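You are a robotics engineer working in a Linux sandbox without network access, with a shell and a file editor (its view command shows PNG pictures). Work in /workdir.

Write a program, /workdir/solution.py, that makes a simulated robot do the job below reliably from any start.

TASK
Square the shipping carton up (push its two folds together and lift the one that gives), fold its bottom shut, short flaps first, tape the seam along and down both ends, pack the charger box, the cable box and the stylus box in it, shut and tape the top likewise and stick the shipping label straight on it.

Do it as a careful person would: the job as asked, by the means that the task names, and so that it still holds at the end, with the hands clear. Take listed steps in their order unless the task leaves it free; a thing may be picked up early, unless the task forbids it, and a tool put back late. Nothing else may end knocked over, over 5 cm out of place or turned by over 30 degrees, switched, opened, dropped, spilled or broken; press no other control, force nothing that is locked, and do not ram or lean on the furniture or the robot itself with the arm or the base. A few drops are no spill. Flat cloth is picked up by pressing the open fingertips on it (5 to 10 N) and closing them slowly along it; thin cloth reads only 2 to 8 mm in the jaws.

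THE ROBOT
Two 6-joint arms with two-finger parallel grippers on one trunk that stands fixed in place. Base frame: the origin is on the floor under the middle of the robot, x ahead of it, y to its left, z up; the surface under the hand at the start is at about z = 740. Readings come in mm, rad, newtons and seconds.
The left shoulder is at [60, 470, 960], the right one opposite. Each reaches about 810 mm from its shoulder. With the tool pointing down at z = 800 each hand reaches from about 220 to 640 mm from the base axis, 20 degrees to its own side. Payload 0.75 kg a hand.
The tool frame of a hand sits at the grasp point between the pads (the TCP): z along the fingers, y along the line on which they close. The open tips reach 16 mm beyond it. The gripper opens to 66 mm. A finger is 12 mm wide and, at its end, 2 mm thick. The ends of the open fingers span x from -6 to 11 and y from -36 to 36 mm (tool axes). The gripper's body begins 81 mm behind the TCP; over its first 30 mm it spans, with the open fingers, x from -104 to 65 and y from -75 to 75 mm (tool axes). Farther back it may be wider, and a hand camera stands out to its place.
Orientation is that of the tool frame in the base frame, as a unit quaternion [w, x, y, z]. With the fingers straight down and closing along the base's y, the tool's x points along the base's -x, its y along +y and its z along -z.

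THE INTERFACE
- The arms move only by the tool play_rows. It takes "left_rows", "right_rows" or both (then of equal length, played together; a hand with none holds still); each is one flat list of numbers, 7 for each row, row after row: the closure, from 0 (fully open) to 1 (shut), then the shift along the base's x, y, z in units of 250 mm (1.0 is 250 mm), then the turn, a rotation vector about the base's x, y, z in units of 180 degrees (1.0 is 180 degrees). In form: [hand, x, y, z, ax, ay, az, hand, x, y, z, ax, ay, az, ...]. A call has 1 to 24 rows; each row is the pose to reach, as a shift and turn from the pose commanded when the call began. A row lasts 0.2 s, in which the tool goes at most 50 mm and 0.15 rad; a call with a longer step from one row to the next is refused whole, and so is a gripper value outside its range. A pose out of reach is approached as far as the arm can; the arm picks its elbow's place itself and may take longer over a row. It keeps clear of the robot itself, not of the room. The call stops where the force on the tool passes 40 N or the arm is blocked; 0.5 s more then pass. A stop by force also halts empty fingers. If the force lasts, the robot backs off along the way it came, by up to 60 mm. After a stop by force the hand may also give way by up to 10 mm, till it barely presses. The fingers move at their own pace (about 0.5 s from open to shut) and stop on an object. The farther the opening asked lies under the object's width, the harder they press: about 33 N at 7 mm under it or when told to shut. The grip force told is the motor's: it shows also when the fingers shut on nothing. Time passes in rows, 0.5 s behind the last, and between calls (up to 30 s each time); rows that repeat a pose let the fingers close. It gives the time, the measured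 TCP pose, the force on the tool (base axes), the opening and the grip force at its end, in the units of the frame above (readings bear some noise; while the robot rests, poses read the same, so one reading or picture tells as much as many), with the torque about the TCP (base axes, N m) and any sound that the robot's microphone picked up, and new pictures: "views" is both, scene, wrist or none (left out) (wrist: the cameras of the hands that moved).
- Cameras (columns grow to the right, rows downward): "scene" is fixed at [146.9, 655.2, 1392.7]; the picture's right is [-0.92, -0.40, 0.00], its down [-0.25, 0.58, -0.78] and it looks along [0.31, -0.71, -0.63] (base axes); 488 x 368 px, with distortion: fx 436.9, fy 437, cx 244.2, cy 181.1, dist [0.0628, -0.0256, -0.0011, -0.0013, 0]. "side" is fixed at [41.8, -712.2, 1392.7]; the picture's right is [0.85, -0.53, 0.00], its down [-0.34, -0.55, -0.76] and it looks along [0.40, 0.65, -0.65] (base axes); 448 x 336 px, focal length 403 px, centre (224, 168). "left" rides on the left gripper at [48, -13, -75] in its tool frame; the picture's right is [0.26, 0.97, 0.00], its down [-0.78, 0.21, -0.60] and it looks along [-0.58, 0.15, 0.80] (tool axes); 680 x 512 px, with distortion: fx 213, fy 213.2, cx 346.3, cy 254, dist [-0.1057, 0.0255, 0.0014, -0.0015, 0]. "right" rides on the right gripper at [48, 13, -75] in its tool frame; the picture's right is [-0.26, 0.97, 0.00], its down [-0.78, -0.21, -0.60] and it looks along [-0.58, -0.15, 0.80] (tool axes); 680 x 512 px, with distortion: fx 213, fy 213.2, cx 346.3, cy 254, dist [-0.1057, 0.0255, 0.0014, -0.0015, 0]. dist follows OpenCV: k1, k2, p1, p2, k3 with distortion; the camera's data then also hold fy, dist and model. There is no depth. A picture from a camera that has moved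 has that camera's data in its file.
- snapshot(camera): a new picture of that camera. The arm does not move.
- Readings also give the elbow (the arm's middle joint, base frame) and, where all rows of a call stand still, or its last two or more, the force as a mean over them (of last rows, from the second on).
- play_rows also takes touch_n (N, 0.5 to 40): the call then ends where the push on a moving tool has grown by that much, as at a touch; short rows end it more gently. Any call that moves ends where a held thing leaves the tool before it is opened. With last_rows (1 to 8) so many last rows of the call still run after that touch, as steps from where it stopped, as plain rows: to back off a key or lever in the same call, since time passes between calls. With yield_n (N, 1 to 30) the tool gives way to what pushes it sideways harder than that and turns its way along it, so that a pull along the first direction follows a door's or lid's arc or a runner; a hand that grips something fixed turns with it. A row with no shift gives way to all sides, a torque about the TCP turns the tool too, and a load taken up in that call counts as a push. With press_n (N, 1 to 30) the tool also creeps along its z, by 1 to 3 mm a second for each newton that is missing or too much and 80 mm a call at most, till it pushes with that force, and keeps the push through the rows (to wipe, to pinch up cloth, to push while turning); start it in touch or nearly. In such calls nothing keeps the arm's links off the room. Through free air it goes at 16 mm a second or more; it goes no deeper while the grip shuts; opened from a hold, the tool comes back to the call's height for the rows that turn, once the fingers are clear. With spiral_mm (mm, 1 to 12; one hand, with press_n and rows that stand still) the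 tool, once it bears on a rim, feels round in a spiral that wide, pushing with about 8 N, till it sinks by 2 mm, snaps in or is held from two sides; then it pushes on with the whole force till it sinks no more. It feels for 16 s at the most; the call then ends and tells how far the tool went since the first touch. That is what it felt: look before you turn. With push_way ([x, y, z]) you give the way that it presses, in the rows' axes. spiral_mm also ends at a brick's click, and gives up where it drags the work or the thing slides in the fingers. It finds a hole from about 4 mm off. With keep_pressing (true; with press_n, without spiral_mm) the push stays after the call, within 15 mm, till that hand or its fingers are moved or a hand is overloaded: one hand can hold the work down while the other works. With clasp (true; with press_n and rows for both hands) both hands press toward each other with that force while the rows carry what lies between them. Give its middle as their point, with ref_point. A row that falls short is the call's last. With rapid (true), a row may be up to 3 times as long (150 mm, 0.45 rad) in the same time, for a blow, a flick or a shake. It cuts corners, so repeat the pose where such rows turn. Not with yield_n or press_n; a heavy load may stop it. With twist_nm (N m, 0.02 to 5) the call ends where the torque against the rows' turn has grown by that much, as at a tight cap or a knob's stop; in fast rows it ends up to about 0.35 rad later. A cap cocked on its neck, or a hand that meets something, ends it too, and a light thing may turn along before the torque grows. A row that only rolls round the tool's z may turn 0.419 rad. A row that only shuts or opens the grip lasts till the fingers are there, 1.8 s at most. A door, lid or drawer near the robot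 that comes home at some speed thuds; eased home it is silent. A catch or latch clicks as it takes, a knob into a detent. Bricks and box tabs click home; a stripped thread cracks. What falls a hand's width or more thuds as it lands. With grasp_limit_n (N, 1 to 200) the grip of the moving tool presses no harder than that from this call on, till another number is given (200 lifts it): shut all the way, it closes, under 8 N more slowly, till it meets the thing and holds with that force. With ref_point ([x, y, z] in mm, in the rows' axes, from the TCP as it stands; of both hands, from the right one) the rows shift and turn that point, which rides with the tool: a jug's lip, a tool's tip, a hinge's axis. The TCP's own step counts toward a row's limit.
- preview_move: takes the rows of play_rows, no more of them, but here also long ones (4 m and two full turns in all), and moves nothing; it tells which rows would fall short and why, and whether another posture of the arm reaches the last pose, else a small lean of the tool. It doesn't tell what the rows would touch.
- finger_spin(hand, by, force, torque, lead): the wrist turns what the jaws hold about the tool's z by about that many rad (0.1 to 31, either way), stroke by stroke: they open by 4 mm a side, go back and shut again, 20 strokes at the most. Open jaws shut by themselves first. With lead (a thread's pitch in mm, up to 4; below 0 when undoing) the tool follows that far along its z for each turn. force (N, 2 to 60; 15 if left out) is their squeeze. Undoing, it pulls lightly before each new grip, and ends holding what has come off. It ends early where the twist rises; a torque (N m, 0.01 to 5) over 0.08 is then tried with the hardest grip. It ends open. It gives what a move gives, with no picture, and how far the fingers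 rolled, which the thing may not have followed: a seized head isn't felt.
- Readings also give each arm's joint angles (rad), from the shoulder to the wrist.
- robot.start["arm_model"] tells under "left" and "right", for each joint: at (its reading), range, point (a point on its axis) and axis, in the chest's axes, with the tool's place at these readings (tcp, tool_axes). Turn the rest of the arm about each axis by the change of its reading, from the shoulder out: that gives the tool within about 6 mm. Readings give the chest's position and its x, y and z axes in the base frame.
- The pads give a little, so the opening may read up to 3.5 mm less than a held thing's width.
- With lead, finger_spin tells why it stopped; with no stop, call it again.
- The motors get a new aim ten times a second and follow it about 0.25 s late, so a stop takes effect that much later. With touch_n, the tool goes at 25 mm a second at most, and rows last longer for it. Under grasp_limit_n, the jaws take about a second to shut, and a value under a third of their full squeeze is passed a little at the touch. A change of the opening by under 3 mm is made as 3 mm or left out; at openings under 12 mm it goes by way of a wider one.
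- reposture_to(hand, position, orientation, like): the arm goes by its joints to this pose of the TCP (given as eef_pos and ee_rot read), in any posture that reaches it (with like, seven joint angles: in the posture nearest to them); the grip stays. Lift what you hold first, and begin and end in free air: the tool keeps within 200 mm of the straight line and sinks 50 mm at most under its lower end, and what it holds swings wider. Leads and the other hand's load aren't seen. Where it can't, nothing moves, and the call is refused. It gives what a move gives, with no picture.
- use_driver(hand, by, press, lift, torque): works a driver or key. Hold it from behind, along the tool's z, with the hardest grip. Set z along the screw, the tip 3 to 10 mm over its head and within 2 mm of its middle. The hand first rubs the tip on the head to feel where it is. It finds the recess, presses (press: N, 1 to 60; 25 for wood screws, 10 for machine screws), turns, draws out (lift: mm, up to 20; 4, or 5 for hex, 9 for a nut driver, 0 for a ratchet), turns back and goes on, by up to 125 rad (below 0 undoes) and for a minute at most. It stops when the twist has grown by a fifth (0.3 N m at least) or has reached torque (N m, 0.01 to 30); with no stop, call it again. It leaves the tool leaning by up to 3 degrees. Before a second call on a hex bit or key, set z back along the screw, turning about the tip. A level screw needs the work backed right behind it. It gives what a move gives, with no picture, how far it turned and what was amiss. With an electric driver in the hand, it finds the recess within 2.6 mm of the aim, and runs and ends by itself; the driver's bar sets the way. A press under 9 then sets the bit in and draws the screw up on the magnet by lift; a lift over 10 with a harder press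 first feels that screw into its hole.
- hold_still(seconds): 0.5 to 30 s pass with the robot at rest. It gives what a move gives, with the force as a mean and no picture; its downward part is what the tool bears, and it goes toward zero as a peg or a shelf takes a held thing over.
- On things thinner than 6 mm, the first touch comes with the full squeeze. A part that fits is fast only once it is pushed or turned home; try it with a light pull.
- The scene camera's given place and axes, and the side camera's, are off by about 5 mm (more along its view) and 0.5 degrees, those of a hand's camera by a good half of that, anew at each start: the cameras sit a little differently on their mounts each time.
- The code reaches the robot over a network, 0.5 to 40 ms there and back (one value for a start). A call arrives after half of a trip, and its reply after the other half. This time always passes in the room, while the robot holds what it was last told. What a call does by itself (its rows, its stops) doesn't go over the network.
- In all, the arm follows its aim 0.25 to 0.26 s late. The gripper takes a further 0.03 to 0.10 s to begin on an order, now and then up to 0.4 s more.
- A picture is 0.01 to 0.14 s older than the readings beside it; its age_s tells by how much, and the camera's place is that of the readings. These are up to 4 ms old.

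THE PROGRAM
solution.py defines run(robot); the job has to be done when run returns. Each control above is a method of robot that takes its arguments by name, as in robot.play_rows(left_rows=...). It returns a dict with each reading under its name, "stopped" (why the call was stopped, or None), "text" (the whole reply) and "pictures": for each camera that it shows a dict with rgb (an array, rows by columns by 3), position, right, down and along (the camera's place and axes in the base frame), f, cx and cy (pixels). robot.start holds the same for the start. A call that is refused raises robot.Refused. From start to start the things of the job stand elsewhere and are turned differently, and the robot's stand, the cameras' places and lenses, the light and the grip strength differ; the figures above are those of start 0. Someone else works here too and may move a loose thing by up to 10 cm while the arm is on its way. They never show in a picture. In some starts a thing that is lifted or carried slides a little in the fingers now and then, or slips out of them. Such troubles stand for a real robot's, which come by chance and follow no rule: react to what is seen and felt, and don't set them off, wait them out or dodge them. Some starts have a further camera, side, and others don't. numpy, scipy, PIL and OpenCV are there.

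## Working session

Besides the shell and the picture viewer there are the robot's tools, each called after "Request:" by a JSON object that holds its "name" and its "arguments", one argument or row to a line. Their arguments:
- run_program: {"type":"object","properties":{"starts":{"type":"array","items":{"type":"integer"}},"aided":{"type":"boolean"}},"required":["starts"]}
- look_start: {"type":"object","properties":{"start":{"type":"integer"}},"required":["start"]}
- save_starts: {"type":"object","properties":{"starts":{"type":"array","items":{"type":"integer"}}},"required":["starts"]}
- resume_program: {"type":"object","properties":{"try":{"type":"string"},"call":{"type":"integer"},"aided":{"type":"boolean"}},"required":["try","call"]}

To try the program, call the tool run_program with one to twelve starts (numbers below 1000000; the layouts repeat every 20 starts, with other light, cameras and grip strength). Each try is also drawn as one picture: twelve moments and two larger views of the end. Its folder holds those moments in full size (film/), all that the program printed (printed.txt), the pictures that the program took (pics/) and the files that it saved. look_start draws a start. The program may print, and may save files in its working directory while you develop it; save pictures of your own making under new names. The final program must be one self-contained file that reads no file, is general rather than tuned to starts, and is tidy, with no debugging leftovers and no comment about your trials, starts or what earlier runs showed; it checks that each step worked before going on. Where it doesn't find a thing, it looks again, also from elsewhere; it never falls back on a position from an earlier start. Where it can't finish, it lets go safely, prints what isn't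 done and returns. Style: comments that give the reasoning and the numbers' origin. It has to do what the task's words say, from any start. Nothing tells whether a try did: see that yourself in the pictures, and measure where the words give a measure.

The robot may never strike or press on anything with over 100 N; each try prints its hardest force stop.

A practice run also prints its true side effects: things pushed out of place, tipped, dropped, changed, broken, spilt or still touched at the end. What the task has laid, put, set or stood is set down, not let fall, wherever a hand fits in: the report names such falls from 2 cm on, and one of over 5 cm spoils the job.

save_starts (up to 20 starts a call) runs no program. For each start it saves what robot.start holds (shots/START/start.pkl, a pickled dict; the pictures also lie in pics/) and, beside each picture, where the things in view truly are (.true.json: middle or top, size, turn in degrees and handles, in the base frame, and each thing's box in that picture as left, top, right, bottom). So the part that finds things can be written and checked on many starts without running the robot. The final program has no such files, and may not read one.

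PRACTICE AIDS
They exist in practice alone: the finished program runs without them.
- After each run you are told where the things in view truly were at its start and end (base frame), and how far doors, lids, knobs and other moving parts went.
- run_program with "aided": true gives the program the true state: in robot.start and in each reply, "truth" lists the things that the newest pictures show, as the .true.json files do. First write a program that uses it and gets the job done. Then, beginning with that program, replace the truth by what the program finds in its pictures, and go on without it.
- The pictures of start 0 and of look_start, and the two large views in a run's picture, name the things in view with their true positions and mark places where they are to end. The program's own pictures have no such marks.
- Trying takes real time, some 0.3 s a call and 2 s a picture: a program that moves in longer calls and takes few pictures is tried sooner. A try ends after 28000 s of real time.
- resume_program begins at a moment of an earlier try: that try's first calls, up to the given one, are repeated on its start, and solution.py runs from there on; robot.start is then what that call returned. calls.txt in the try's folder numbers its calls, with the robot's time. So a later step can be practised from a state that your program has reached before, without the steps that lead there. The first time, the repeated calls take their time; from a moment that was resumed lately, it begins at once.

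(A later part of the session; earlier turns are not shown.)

```bash
cd /workdir && cat go && wc -l src/*.py exp/aid.py exp/h.py
```

```text
#!/bin/bash
# go LAST [state.pkl] : build the pipeline (steps < LAST) with the harness; SEE=... picks the perception files
cd /workdir
{ cat src/[1-4]*.py ${SEE:-exp/aid.py} src/[6-9]*.py exp/h.py exp/go.py $MORE; echo "LAST=$1"; python3 -c "
import sys
print('STATE=',repr(open(sys.argv[1],'rb').read()) if len(sys.argv)>1 else None)" $2; } > solution.py
python3 -m py_compile solution.py && rm -rf __pycache__
  168 src/10_geom.py
  322 src/20_motion.py
  130 src/30_view.py
  127 src/40_calibrate.py
   39 src/45_carton.py
  124 src/60_boxes.py
  312 src/70_form.py
  198 src/80_tape.py
   46 src/85_label.py
  109 src/90_run.py
   45 exp/aid.py
   83 exp/h.py
 1703 total
```

```bash
cd /workdir && cat src/10_geom.py src/20_motion.py
```

```text
import itertools

import numpy as np
import cv2
from scipy import ndimage, optimize
from scipy.spatial.transform import Rotation

HANDS = ("left", "right")
TABLE = 740.0                   # height of the table top (task sheet)
EX, EY, EZ = np.eye(3)


class Failed(Exception):
    """A step did not work and cannot be put right."""


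# ------------------------------------------------------------------ geometry
# Poses are 4 x 4 matrices in mm; angles in the task's steps are in degrees.

def vec(*a):
    return np.array(a, float)


def unit(v):
    return np.asarray(v, float) / np.linalg.norm(v)


def pose(p=(0, 0, 0), rot=None):
    t = np.eye(4)
    t[:3, 3] = p
    if rot is not None:
        t[:3, :3] = rot
    return t


def shift(x, y, z):
    return pose((x, y, z))


def rot_of(v):
    return cv2.Rodrigues(np.asarray(v, float))[0]


def rotvec(rot):
    return Rotation.from_matrix(rot[:3, :3]).as_rotvec()


def turn(axis, degrees, about=(0, 0, 0)):
    rot = rot_of(unit(axis) * np.radians(degrees))
    return pose(np.asarray(about, float) - rot @ about, rot)


def inv(t):
    return pose(-t[:3, :3].T @ t[:3, 3], t[:3, :3].T)


def at(t, points):
    return np.asarray(points, float) @ t[:3, :3].T + t[:3, 3]


def moved(t, d):
    return pose(t[:3, 3] + d, t[:3, :3])


def aim(p, z, y):
    """Tool pose at p with the fingers along z, closing as nearly along y as can be."""
    z = unit(z)
    y = unit(y - z * np.dot(y, z))
    return pose(p, np.column_stack([np.cross(y, z), y, z]))


def flat_pose(x, y, yaw, z=TABLE):
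    return shift(x, y, z) @ turn(EZ, yaw)


def yaw_of(t):
    return np.degrees(np.arctan2(t[1, 0], t[0, 0]))


def wrap(degrees, period=360.0):
    return (degrees + period / 2) % period - period / 2


def gap(a, b):
    """Distance in mm and angle in rad between two poses."""
    cos = (np.sum(a[:3, :3] * b[:3, :3]) - 1) / 2
    return np.linalg.norm(a[:3, 3] - b[:3, 3]), np.arccos(np.clip(cos, -1, 1))


def blend(a, b, s):
    step = rot_of(s * rotvec(b[:3, :3] @ a[:3, :3].T))
    return pose(a[:3, 3] + s * (b[:3, 3] - a[:3, 3]), step @ a[:3, :3])


def nudged(t, d):
    """The pose shifted by d[:3] and turned about its own origin by the rotation vector d[3:]."""
    return pose(t[:3, 3] + d[:3], rot_of(d[3:6]) @ t[:3, :3])


def offset(a, b):
    """The six numbers that nudge a into b."""
    return np.r_[b[:3, 3] - a[:3, 3], rotvec(b[:3, :3] @ a[:3, :3].T)]


# ---------------------------------------------------------------- kinematics
# Link lengths and joint ranges as robot.start["arm_model"] gives them; its third joint is fixed.

SIDE = {"left": -1, "right": 1}
UPPER_OUT, UPPER, FOREARM, HAND = 60.0, 300.0, 300.0, 199.7
# Two ranges are cut short: the elbow stays out of the room behind the robot, and bent, since near the
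# stretched arm the joints' friction reads as 40 N on the tool.
LIMITS = np.array([[-3.054, 3.054], [-0.9, 1.221], [0.6, 3.106],
                   [-3.054, 3.054], [-1.832, 2.199], [-3.054, 3.054]])
TOOL_AXES = np.array([[0, 0, 1.0], [0, 1, 0], [-1, 0, 0]])


def tipped(p, heading, dip, roll=0, tip=(4, 0, 16)):
    """Tool pose that has its point tip at p; at roll 0 the jaws are level and the camera is underneath."""
    return pose(p) @ turn(EZ, heading) @ turn(EY, dip) @ pose(rot=TOOL_AXES) @ turn(EZ, roll) @ pose(-vec(*tip))


def shoulder(hand):
    return vec(60, -470 * SIDE[hand], 960)


def spin(axis, a):
    c, s = np.cos(a), np.sin(a)
    return np.array([[[1, 0, 0], [0, c, -s], [0, s, c]], [[c, 0, s], [0, 1, 0], [-s, 0, c]],
                     [[c, -s, 0], [s, c, 0], [0, 0, 1]]][axis])


def chain(hand, q):
    """Tool pose, the six joint axes and a point on each."""
    s, top = SIDE[hand], shoulder(hand)
    waist = spin(2, s * q[0])
    elbow = top + waist @ spin(1, q[1]) @ (UPPER_OUT, 0, UPPER)
    fore = waist @ spin(1, q[1] + q[2] - np.pi / 2)
    wrist = elbow + FOREARM * fore[:, 0]
    rolled = fore @ spin(0, s * q[3])
    last = rolled @ spin(1, q[4]) @ spin(0, s * q[5])
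    axes = np.array([s * EZ, waist[:, 1], waist[:, 1], s * fore[:, 0], rolled[:, 1], s * last[:, 0]])
    points = np.array([top, top, elbow, wrist, wrist, wrist])
    return pose(wrist + HAND * last[:, 0], last @ TOOL_AXES), axes, points


def forward(hand, q):
    return chain(hand, q)[0]


def jacobian(hand, q):
    tool, axes, points = chain(hand, q)
    return np.vstack([np.cross(axes, tool[:3, 3] - points).T, axes.T])


def inverse(hand, tool, flip=False):
    """Joint angles with the elbow up; beyond reach the elbow's angle comes out under its limit."""
    s = SIDE[hand]
    w = tool[:3, 3] - HAND * tool[:3, 2] - shoulder(hand)
    heading, out = np.arctan2(w[1], w[0]), np.hypot(w[0], w[1])
    upper, crook = np.hypot(UPPER_OUT, UPPER), np.arctan2(UPPER_OUT, UPPER)
    cos = (w @ w - upper ** 2 - FOREARM ** 2) / (2 * upper * FOREARM)
    bend = np.arccos(np.clip(cos, -1, 1))
    lift = np.arctan2(out, w[2]) - crook - np.arctan2(FOREARM * np.sin(bend), upper + FOREARM * np.cos(bend))
    elbow = bend + crook if cos <= 1 else 1 - cos
    m = (spin(2, heading) @ spin(1, lift + bend + crook - np.pi / 2)).T @ tool[:3, :3] @ TOOL_AXES.T
    f = -1 if flip else 1
    return vec(s * heading, lift, elbow, s * np.arctan2(f * m[1, 0], -f * m[2, 0]),
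               f * np.arccos(np.clip(m[0, 0], -1, 1)), s * np.arctan2(f * m[0, 1], f * m[0, 2]))


# ----------------------------------------------------------------------- arms
# The readings come from the motors. What truly holds differs from them by a fixed offset in each
# joint and a shift of the arm's foot, and the hand's camera sits a little off its place. All poses
# in the task's steps are true ones; Arm converts.

ROW_UNITS = vec(250, 250, 250, np.pi, np.pi, np.pi)
STICTION = vec(3, 10, 7.5, 4, 4, 3) / 1000       # rad that each joint trails its command, measured
SAG = vec(0, 67, 15, 85, 85, 0) / 1e6            # rad for each mm of lever, measured


class Arm:
    def __init__(self, hand):
        self.hand = hand
        self.error = np.zeros(15)     # joint offsets (6), shift of the foot (3), camera mount (6)
        self.friction = STICTION
        self.opening = 66.0
        self.load = np.zeros((0, 4))  # balls round what the hand holds, in the tool frame

    def read(self, reply):
        w, x, y, z = reply[self.hand + "_ee_rot"]
        self.reading = pose(reply[self.hand + "_eef_pos"], Rotation.from_quat([x, y, z, w]).as_matrix())
        self.joints = np.array(reply[self.hand + "_joint angles"])[[0, 1, 3, 4, 5, 6]]
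        self.force = np.array(reply[self.hand + "_force"])
        self.width = reply[self.hand + "_opening"]

    def forget(self):
        """At the start and after a stop the rows count from the command that holds the arm where it is."""
        self.q, self.way = self.joints, np.zeros(6)
        self.sent = self.command(self.q)

    def true(self, q, error=None):
        error = self.error if error is None else error
        return moved(forward(self.hand, q + error[:6]), error[6:9])

    @property
    def tool(self):
        """Where the tool truly is."""
        return self.true(self.joints) @ inv(forward(self.hand, self.joints)) @ self.reading

    @property
    def goal(self):
        """Where the tool was last told to be."""
        return self.true(self.q)

    def solve(self, tool, flip):
        return inverse(self.hand, moved(tool, -self.error[6:9]), flip) - self.error[:6]

    def trace(self, poses, q):
        """Joint angles along the poses, going on from q; angles run on past their limits."""
        path = []
        for tool in poses:
            both = [self.solve(tool, flip) for flip in (False, True)]
            both = [q + wrap(b - q, 2 * np.pi) for b in both]
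            q = min(both, key=lambda b: np.abs(b - q).sum())
            path.append(q)

    def command(self, q, blocked=False, trim=0):
        """The pose to ask for so that the joints, which trail and sag, come to q; blocked ones do not turn."""
        if not blocked:
            self.way = np.clip(self.way + (q - self.q) / 0.002, -1, 1)
        self.q = q
        # Sag and the shoulder's friction grow with the lever (mm) of the weight beyond each joint.
        tool, axes, points = chain(self.hand, q)
        middles = np.tile((points[3] + tool[:3, 3]) / 2, (6, 1))
        middles[1] = 0.35 * points[2] + 0.4 * points[3] + 0.25 * tool[:3, 3]
        lever = (np.cross(middles - points, -EZ) * axes).sum(1)
        self.friction = STICTION + vec(0, 23e-6, 0, 0, 0, 0) * np.abs(lever)
        return forward(self.hand, q + self.way * self.friction - SAG * lever + trim)

    def balls(self, q, opening=None):
        """Balls (x, y, z, radius) that cover the arm, its hand and its load."""
        half = (self.opening if opening is None else opening) / 2
        tool, _, points = chain(self.hand, q + self.error[:6])
        fingers = [(x, s * (half + y), z, r) for s in (-1, 1) for x, y, z, r in FINGER]
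        local = np.vstack([fingers, BODY, (48, 13 * SIDE[self.hand], -80, 21), self.load])
        links = [points[3] + s * (points[2] - points[3]) for s in np.linspace(0, 1, 7)] + [(points[1] + points[2]) / 2]
        centres = np.vstack([at(tool, local[:, :3]), links]) + self.error[6:9]
        return np.c_[centres, np.r_[local[:, 3], 40, 40, 42, 42, 42, 45, 55, 55]]


# The gripper as balls in the tool frame, from the task sheet and from the hands' views of each other.
FINGER = [(2, 1, 12, 4), (3, 3, 0, 7), (5, 7, -18, 12), (8, 12, -42, 20), (6, 14, -68, 22)]
BODY = [(-5, y, -100, 26) for y in (-56, -28, 0, 28, 56)] + [
    (-55, 0, -108, 28), (-82, 0, -108, 27), (0, 0, -135, 40), (0, 0, -170, 40)]


def block(frame, size, centre=(0, 0, 0)):
    """An obstacle: the inverse of its pose and half its size."""
    return inv(frame @ pose(centre)), np.asarray(size, float) / 2


def clearance(balls, blocks, others=None):
    """The least gap between the balls and the blocks or the other balls."""
    frames, halves = np.array([b[0] for b in blocks]), np.array([b[1] for b in blocks])
    out = np.abs(balls[:, :3] @ frames[:, :3, :3].transpose(0, 2, 1) + frames[:, None, :3, 3]) - halves[:, None]
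    gaps = np.linalg.norm(np.maximum(out, 0), axis=2) + np.minimum(out.max(2), 0) - balls[:, 3]
    if others is None:
        return gaps.min()
    apart = np.linalg.norm(balls[:, None, :3] - others[:, :3], axis=2) - balls[:, 3:] - others[:, 3]
    return min(gaps.min(), apart.min())


def slack(path):
    """How far the joints stay from their limits, in rad."""
    return min((path - LIMITS[:, 0]).min(), (LIMITS[:, 1] - path).min())


def densify(waypoints, mm, rad):
    """Straight lines through the waypoints ({hand: poses}) in steps that all hands take together."""
    lists = list(waypoints.values())
    out = [[] for _ in lists]
    for i in range(1, len(lists[0])):
        steps = int(max(max(np.divide(gap(w[i - 1], w[i]), (mm, rad))) for w in lists)) + 1
        for rows, w in zip(out, lists):
            rows += [blend(w[i - 1], w[i], (k + 1) / steps) for k in range(steps)]
    return dict(zip(waypoints, out))


def between(a, b, rad):
    steps = int(np.abs((b - a) * (2, 2, 1.5, 1, 1, 0.7)).max() / rad) + 1
    return [a + (b - a) * (k + 1) / steps for k in range(steps)]


def find_way(start, goal, free):
    """Joint waypoints from start to goal by two random trees that grow together (RRT-Connect)."""
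    def open_line(a, b):
        return all(free(q) for q in between(a, b, 0.05))

    if open_line(start, goal):
        return [start, goal]
    random = np.random.default_rng(0)
    trees = [[[start]], [[goal]]]
    for round_ in range(1500):
        spread = vec(0.4, 0.5, 0.5, 0.6, 0.6, 0.6) * (0.5 + round_ / 150)
        target = start + (goal - start) * random.uniform(-0.1, 1.1) + random.normal(size=6) * spread
        target = np.clip(target, LIMITS[:, 0] + 0.1, LIMITS[:, 1] - 0.1)
        ends = []
        for tree in trees[::1 if round_ % 2 else -1]:
            branch = min(tree, key=lambda b: np.abs(b[-1] - target).sum())
            reached = list(itertools.takewhile(free, between(branch[-1], target, 0.05)))
            if not reached:
                break
            tree.append(branch + [reached[-1]])
            ends.append(reached[-1])
            target = reached[-1]
        if len(ends) == 2 and np.allclose(*ends):
            way = trees[0][-1] + trees[1][-1][-2::-1]
            way = [start] + [q for a, b in zip(way, way[1:]) for q in between(a, b, 0.3)]
            short = [0]
            while short[-1] < len(way) - 1:
                short.append(next((k for k in range(len(way) - 1, short[-1] + 1, -1)
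                                   if open_line(way[short[-1]], way[k])), short[-1] + 1))
            return [way[k] for k in short]
    raise Failed("no free way for the arm")


class Rig:
    """Both arms, and the things that they have to keep clear of."""

    def __init__(self, robot):
        self.robot = robot
        self.arms = {hand: Arm(hand) for hand in HANDS}
        self.take(robot.start)
        for arm in self.arms.values():
            arm.forget()
        # The robot's platform has its top at z = 833 and its front at x = 175.
        self.things = {"table": [block(shift(400, 0, TABLE - 100), (3000, 3000, 200))],
                       "robot": [block(shift(0, 0, 815), (350, 1240, 40))]
                       + [block(pose(shoulder(h)), (190, 190, 200), (0, 0, -60)) for h in HANDS]}

    def take(self, reply):
        self.reply = reply
        for arm in self.arms.values():
            arm.read(reply)

    def other(self, hand):
        return self.arms[HANDS[hand == "left"]]

    def blocks(self, ignore=()):
        return [b for name, group in self.things.items() if name not in ignore for b in group]

    def room(self, hand, q, ignore=(), opening=None):
        """The gap between this arm at q and all else."""
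        other = self.other(hand)
        return clearance(self.arms[hand].balls(q, opening)[:-2], self.blocks(ignore),
                         None if "arm" in ignore else other.balls(other.q))

    def play(self, paths, rest=0, blocked=False, **options):
        """Run joint paths of equal length. False if the robot stopped on the way."""
        return self.send({hand: [self.arms[hand].command(q, blocked) for q in paths[hand]] for hand in paths}, rest, **options)

    def send(self, commands, rest=0, **options):
        arms = [self.arms[hand] for hand in commands]
        rows = densify({arm.hand: [arm.sent] + commands[arm.hand] for arm in arms}, 48, 0.145)
        rows = {hand: poses + poses[-1:] * rest for hand, poses in rows.items()}
        for first in range(0, len(rows[arms[0].hand]), 24):
            part = {a.hand + "_rows": [float(x) for t in rows[a.hand][first:first + 24]
                                       for x in (1 - a.opening / 66, *offset(a.sent, t) / ROW_UNITS)] for a in arms}
            self.take(self.robot.play_rows(**part, **options))
            if self.reply["stopped"]:
                for arm in self.arms.values():
                    arm.forget()
                return False
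            if "out of reach" in self.reply["text"]:
                # The call has ended at a pose that is not told; a move to where it is makes it known.
                for arm in arms:
                    self.reposture(arm.hand, arm.joints)
                return False
            for arm in arms:
                arm.sent = rows[arm.hand][first:first + 24][-1]
        return True

    def line(self, waypoints, speed=100, rest=0, **options):
        """Straight lines through true poses ({hand: pose or poses}), at about this speed in mm/s."""
        waypoints = {hand: [self.arms[hand].goal] + list(np.reshape(w, (-1, 4, 4))) for hand, w in waypoints.items()}
        paths = {hand: self.arms[hand].trace(poses, self.arms[hand].q)
                 for hand, poses in densify(waypoints, speed / 5, min(speed / 1200, 0.12)).items()}
        if min(slack(path) for path in paths.values()) < -0.01:
            raise Failed("a move lies out of the arm's reach")
        return self.play(paths, rest, **options)

    def settle(self, *hands, within=1.5, tries=3):
        """Take out what the joints still lack; only for hands that touch nothing."""
        for _ in range(tries):
            commands = {}
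            for arm in (a for a in map(self.arms.get, hands) if gap(a.tool, a.goal)[0] > within):
                # Friction swallows small reversals, so a joint that went too far backs off and comes the same way again.
                q, lack = arm.q, arm.q - arm.trace([arm.tool], arm.q)[0]
                again = (np.abs(lack) > 0.001) & (lack * arm.way < np.abs(lack))
                back = arm.command(q - np.where(arm.way < 0, -0.005, 0.005) * again, trim=lack)
                commands[arm.hand] = [back] * 3 + [arm.command(q, trim=lack)]
            if not commands or not self.send(commands):
                return
            # Rows are relative, so counting from the plain command keeps the correction for later moves.
            for arm in map(self.arms.get, commands):
                arm.sent = arm.command(arm.q)

    def insist(self, *hands):
        """Ask once more for what soft joints under load have not given."""
        arms = [self.arms[hand] for hand in hands]
        self.move({a.hand: moved(a.goal, np.clip(a.goal[:3, 3] - a.tool[:3, 3], -18, 18)) for a in arms}, 60)

    def grip(self, openings, rest=0, **options):
        for hand, opening in openings.items():
            self.arms[hand].opening = opening
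        return self.play({hand: [self.arms[hand].q] for hand in openings}, rest, **options)

    def rate(self, hand, poses, ignore=(), opening=None, enough=15):
        """The better wrist posture for a run of poses: (merit, first joint angles, least gap)."""
        arm = self.arms[hand]
        poses = [poses[0]] + densify({hand: poses}, 25, 0.15)[hand]
        best = (-np.inf, None, -np.inf)
        for flip in (False, True):
            path = arm.trace(poses, arm.solve(poses[0], flip))
            spare = slack(path)
            if spare < 0.03 or np.abs(path[:, 4]).min() < 0.12:
                continue
            gap_ = min(self.room(hand, q, ignore, opening) for q in path)
            # A straight wrist swings round fast, so it costs merit, as do joints near their ends.
            swing = np.abs(np.diff(path[:, 3])).max(initial=0)
            merit = (min(gap_, enough) + 30 * min(spare, 0.25) - 60 * max(swing - 0.25, 0)
                     - 0.5 * np.abs(path[0] - arm.q).sum() - 2 * max(np.abs(path[:, 3]).max() - 1.6, 0))
            best = max(best, (merit, path[0], gap_), key=lambda b: b[0])
        return best

    def best(self, hand, runs, ignore=(), opening=None, enough=15):
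        """Of several runs of poses the best one's number, its first joint angles and its least gap."""
        rated = [self.rate(hand, run, ignore, opening, enough) for run in runs]
        k = max(range(len(runs)), key=lambda k: rated[k][0])
        return k, rated[k][1], rated[k][2]

    def approach(self, hand, runs, ignore=(), least=0, opening=None):
        """Go to where the best of the runs begins; gives its number."""
        k, q, gap_ = self.best(hand, runs, ignore, opening)
        print("   approach", hand, k, "of", len(runs), "gap %.0f" % gap_, q)
        if gap_ < least:
            raise Failed("the %s hand has no room" % hand)
        self.travel(hand, q)
        self.settle(hand)
        return k

    def move(self, waypoints, speed=100, rest=0, **options):
        """A line that nothing should stop."""
        if not self.line(waypoints, speed, rest, **options):
            raise Failed("a move was stopped (%s)" % (self.reply["stopped"] or "out of reach"))

    def travel(self, hand, goal, ignore=(), margin=30):
        """Go to joint angles, or to a pose, round all that is known to stand in the way."""
        arm = self.arms[hand]
        if np.ndim(goal) == 2:
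            goal = self.rate(hand, [goal], ignore)[1]
            if goal is None:
                raise Failed("a place lies out of the arm's reach")
        ends = [(arm.true(q), self.room(hand, q, ignore)) for q in (arm.q, goal)]

        def free(q):
            # The margin narrows toward an end that is itself close to something.
            tool = arm.true(q)
            need = min(margin, *(gap_ - 2 + 0.15 * gap(tool, end)[0] for end, gap_ in ends))
            return self.room(hand, q, ignore) >= need

        way = find_way(arm.q, goal, free)
        path = [q for a, b in zip(way, way[1:]) for q in between(a, b, 0.11)]
        # Poses do not tell the wrist which way to bend on from straight; there it goes by its joints.
        straight = ndimage.binary_dilation([abs(q[4]) < 0.15 for q in path])
        for by_joints, run in itertools.groupby(zip(straight, path), key=lambda s: s[0]):
            run = [q for _, q in run]
            if not (all(self.reposture(hand, q) for q in run[::-6][::-1]) if by_joints else self.play({hand: run})):
                raise Failed("the %s arm did not get through" % hand)

    def reposture(self, hand, q):
        arm, tool = self.arms[hand], forward(hand, q)
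        x, y, z, w = Rotation.from_matrix(tool[:3, :3]).as_quat()
        self.take(self.robot.reposture_to(hand=hand, position=tool[:3, 3].tolist(), orientation=[w, x, y, z],
                                          like=np.insert(q, 2, 0).tolist()))
        for stopped in self.arms.values() if self.reply["stopped"] else [arm]:
            stopped.forget()
        arm.sent = arm.reading
        return not self.reply["stopped"]
```

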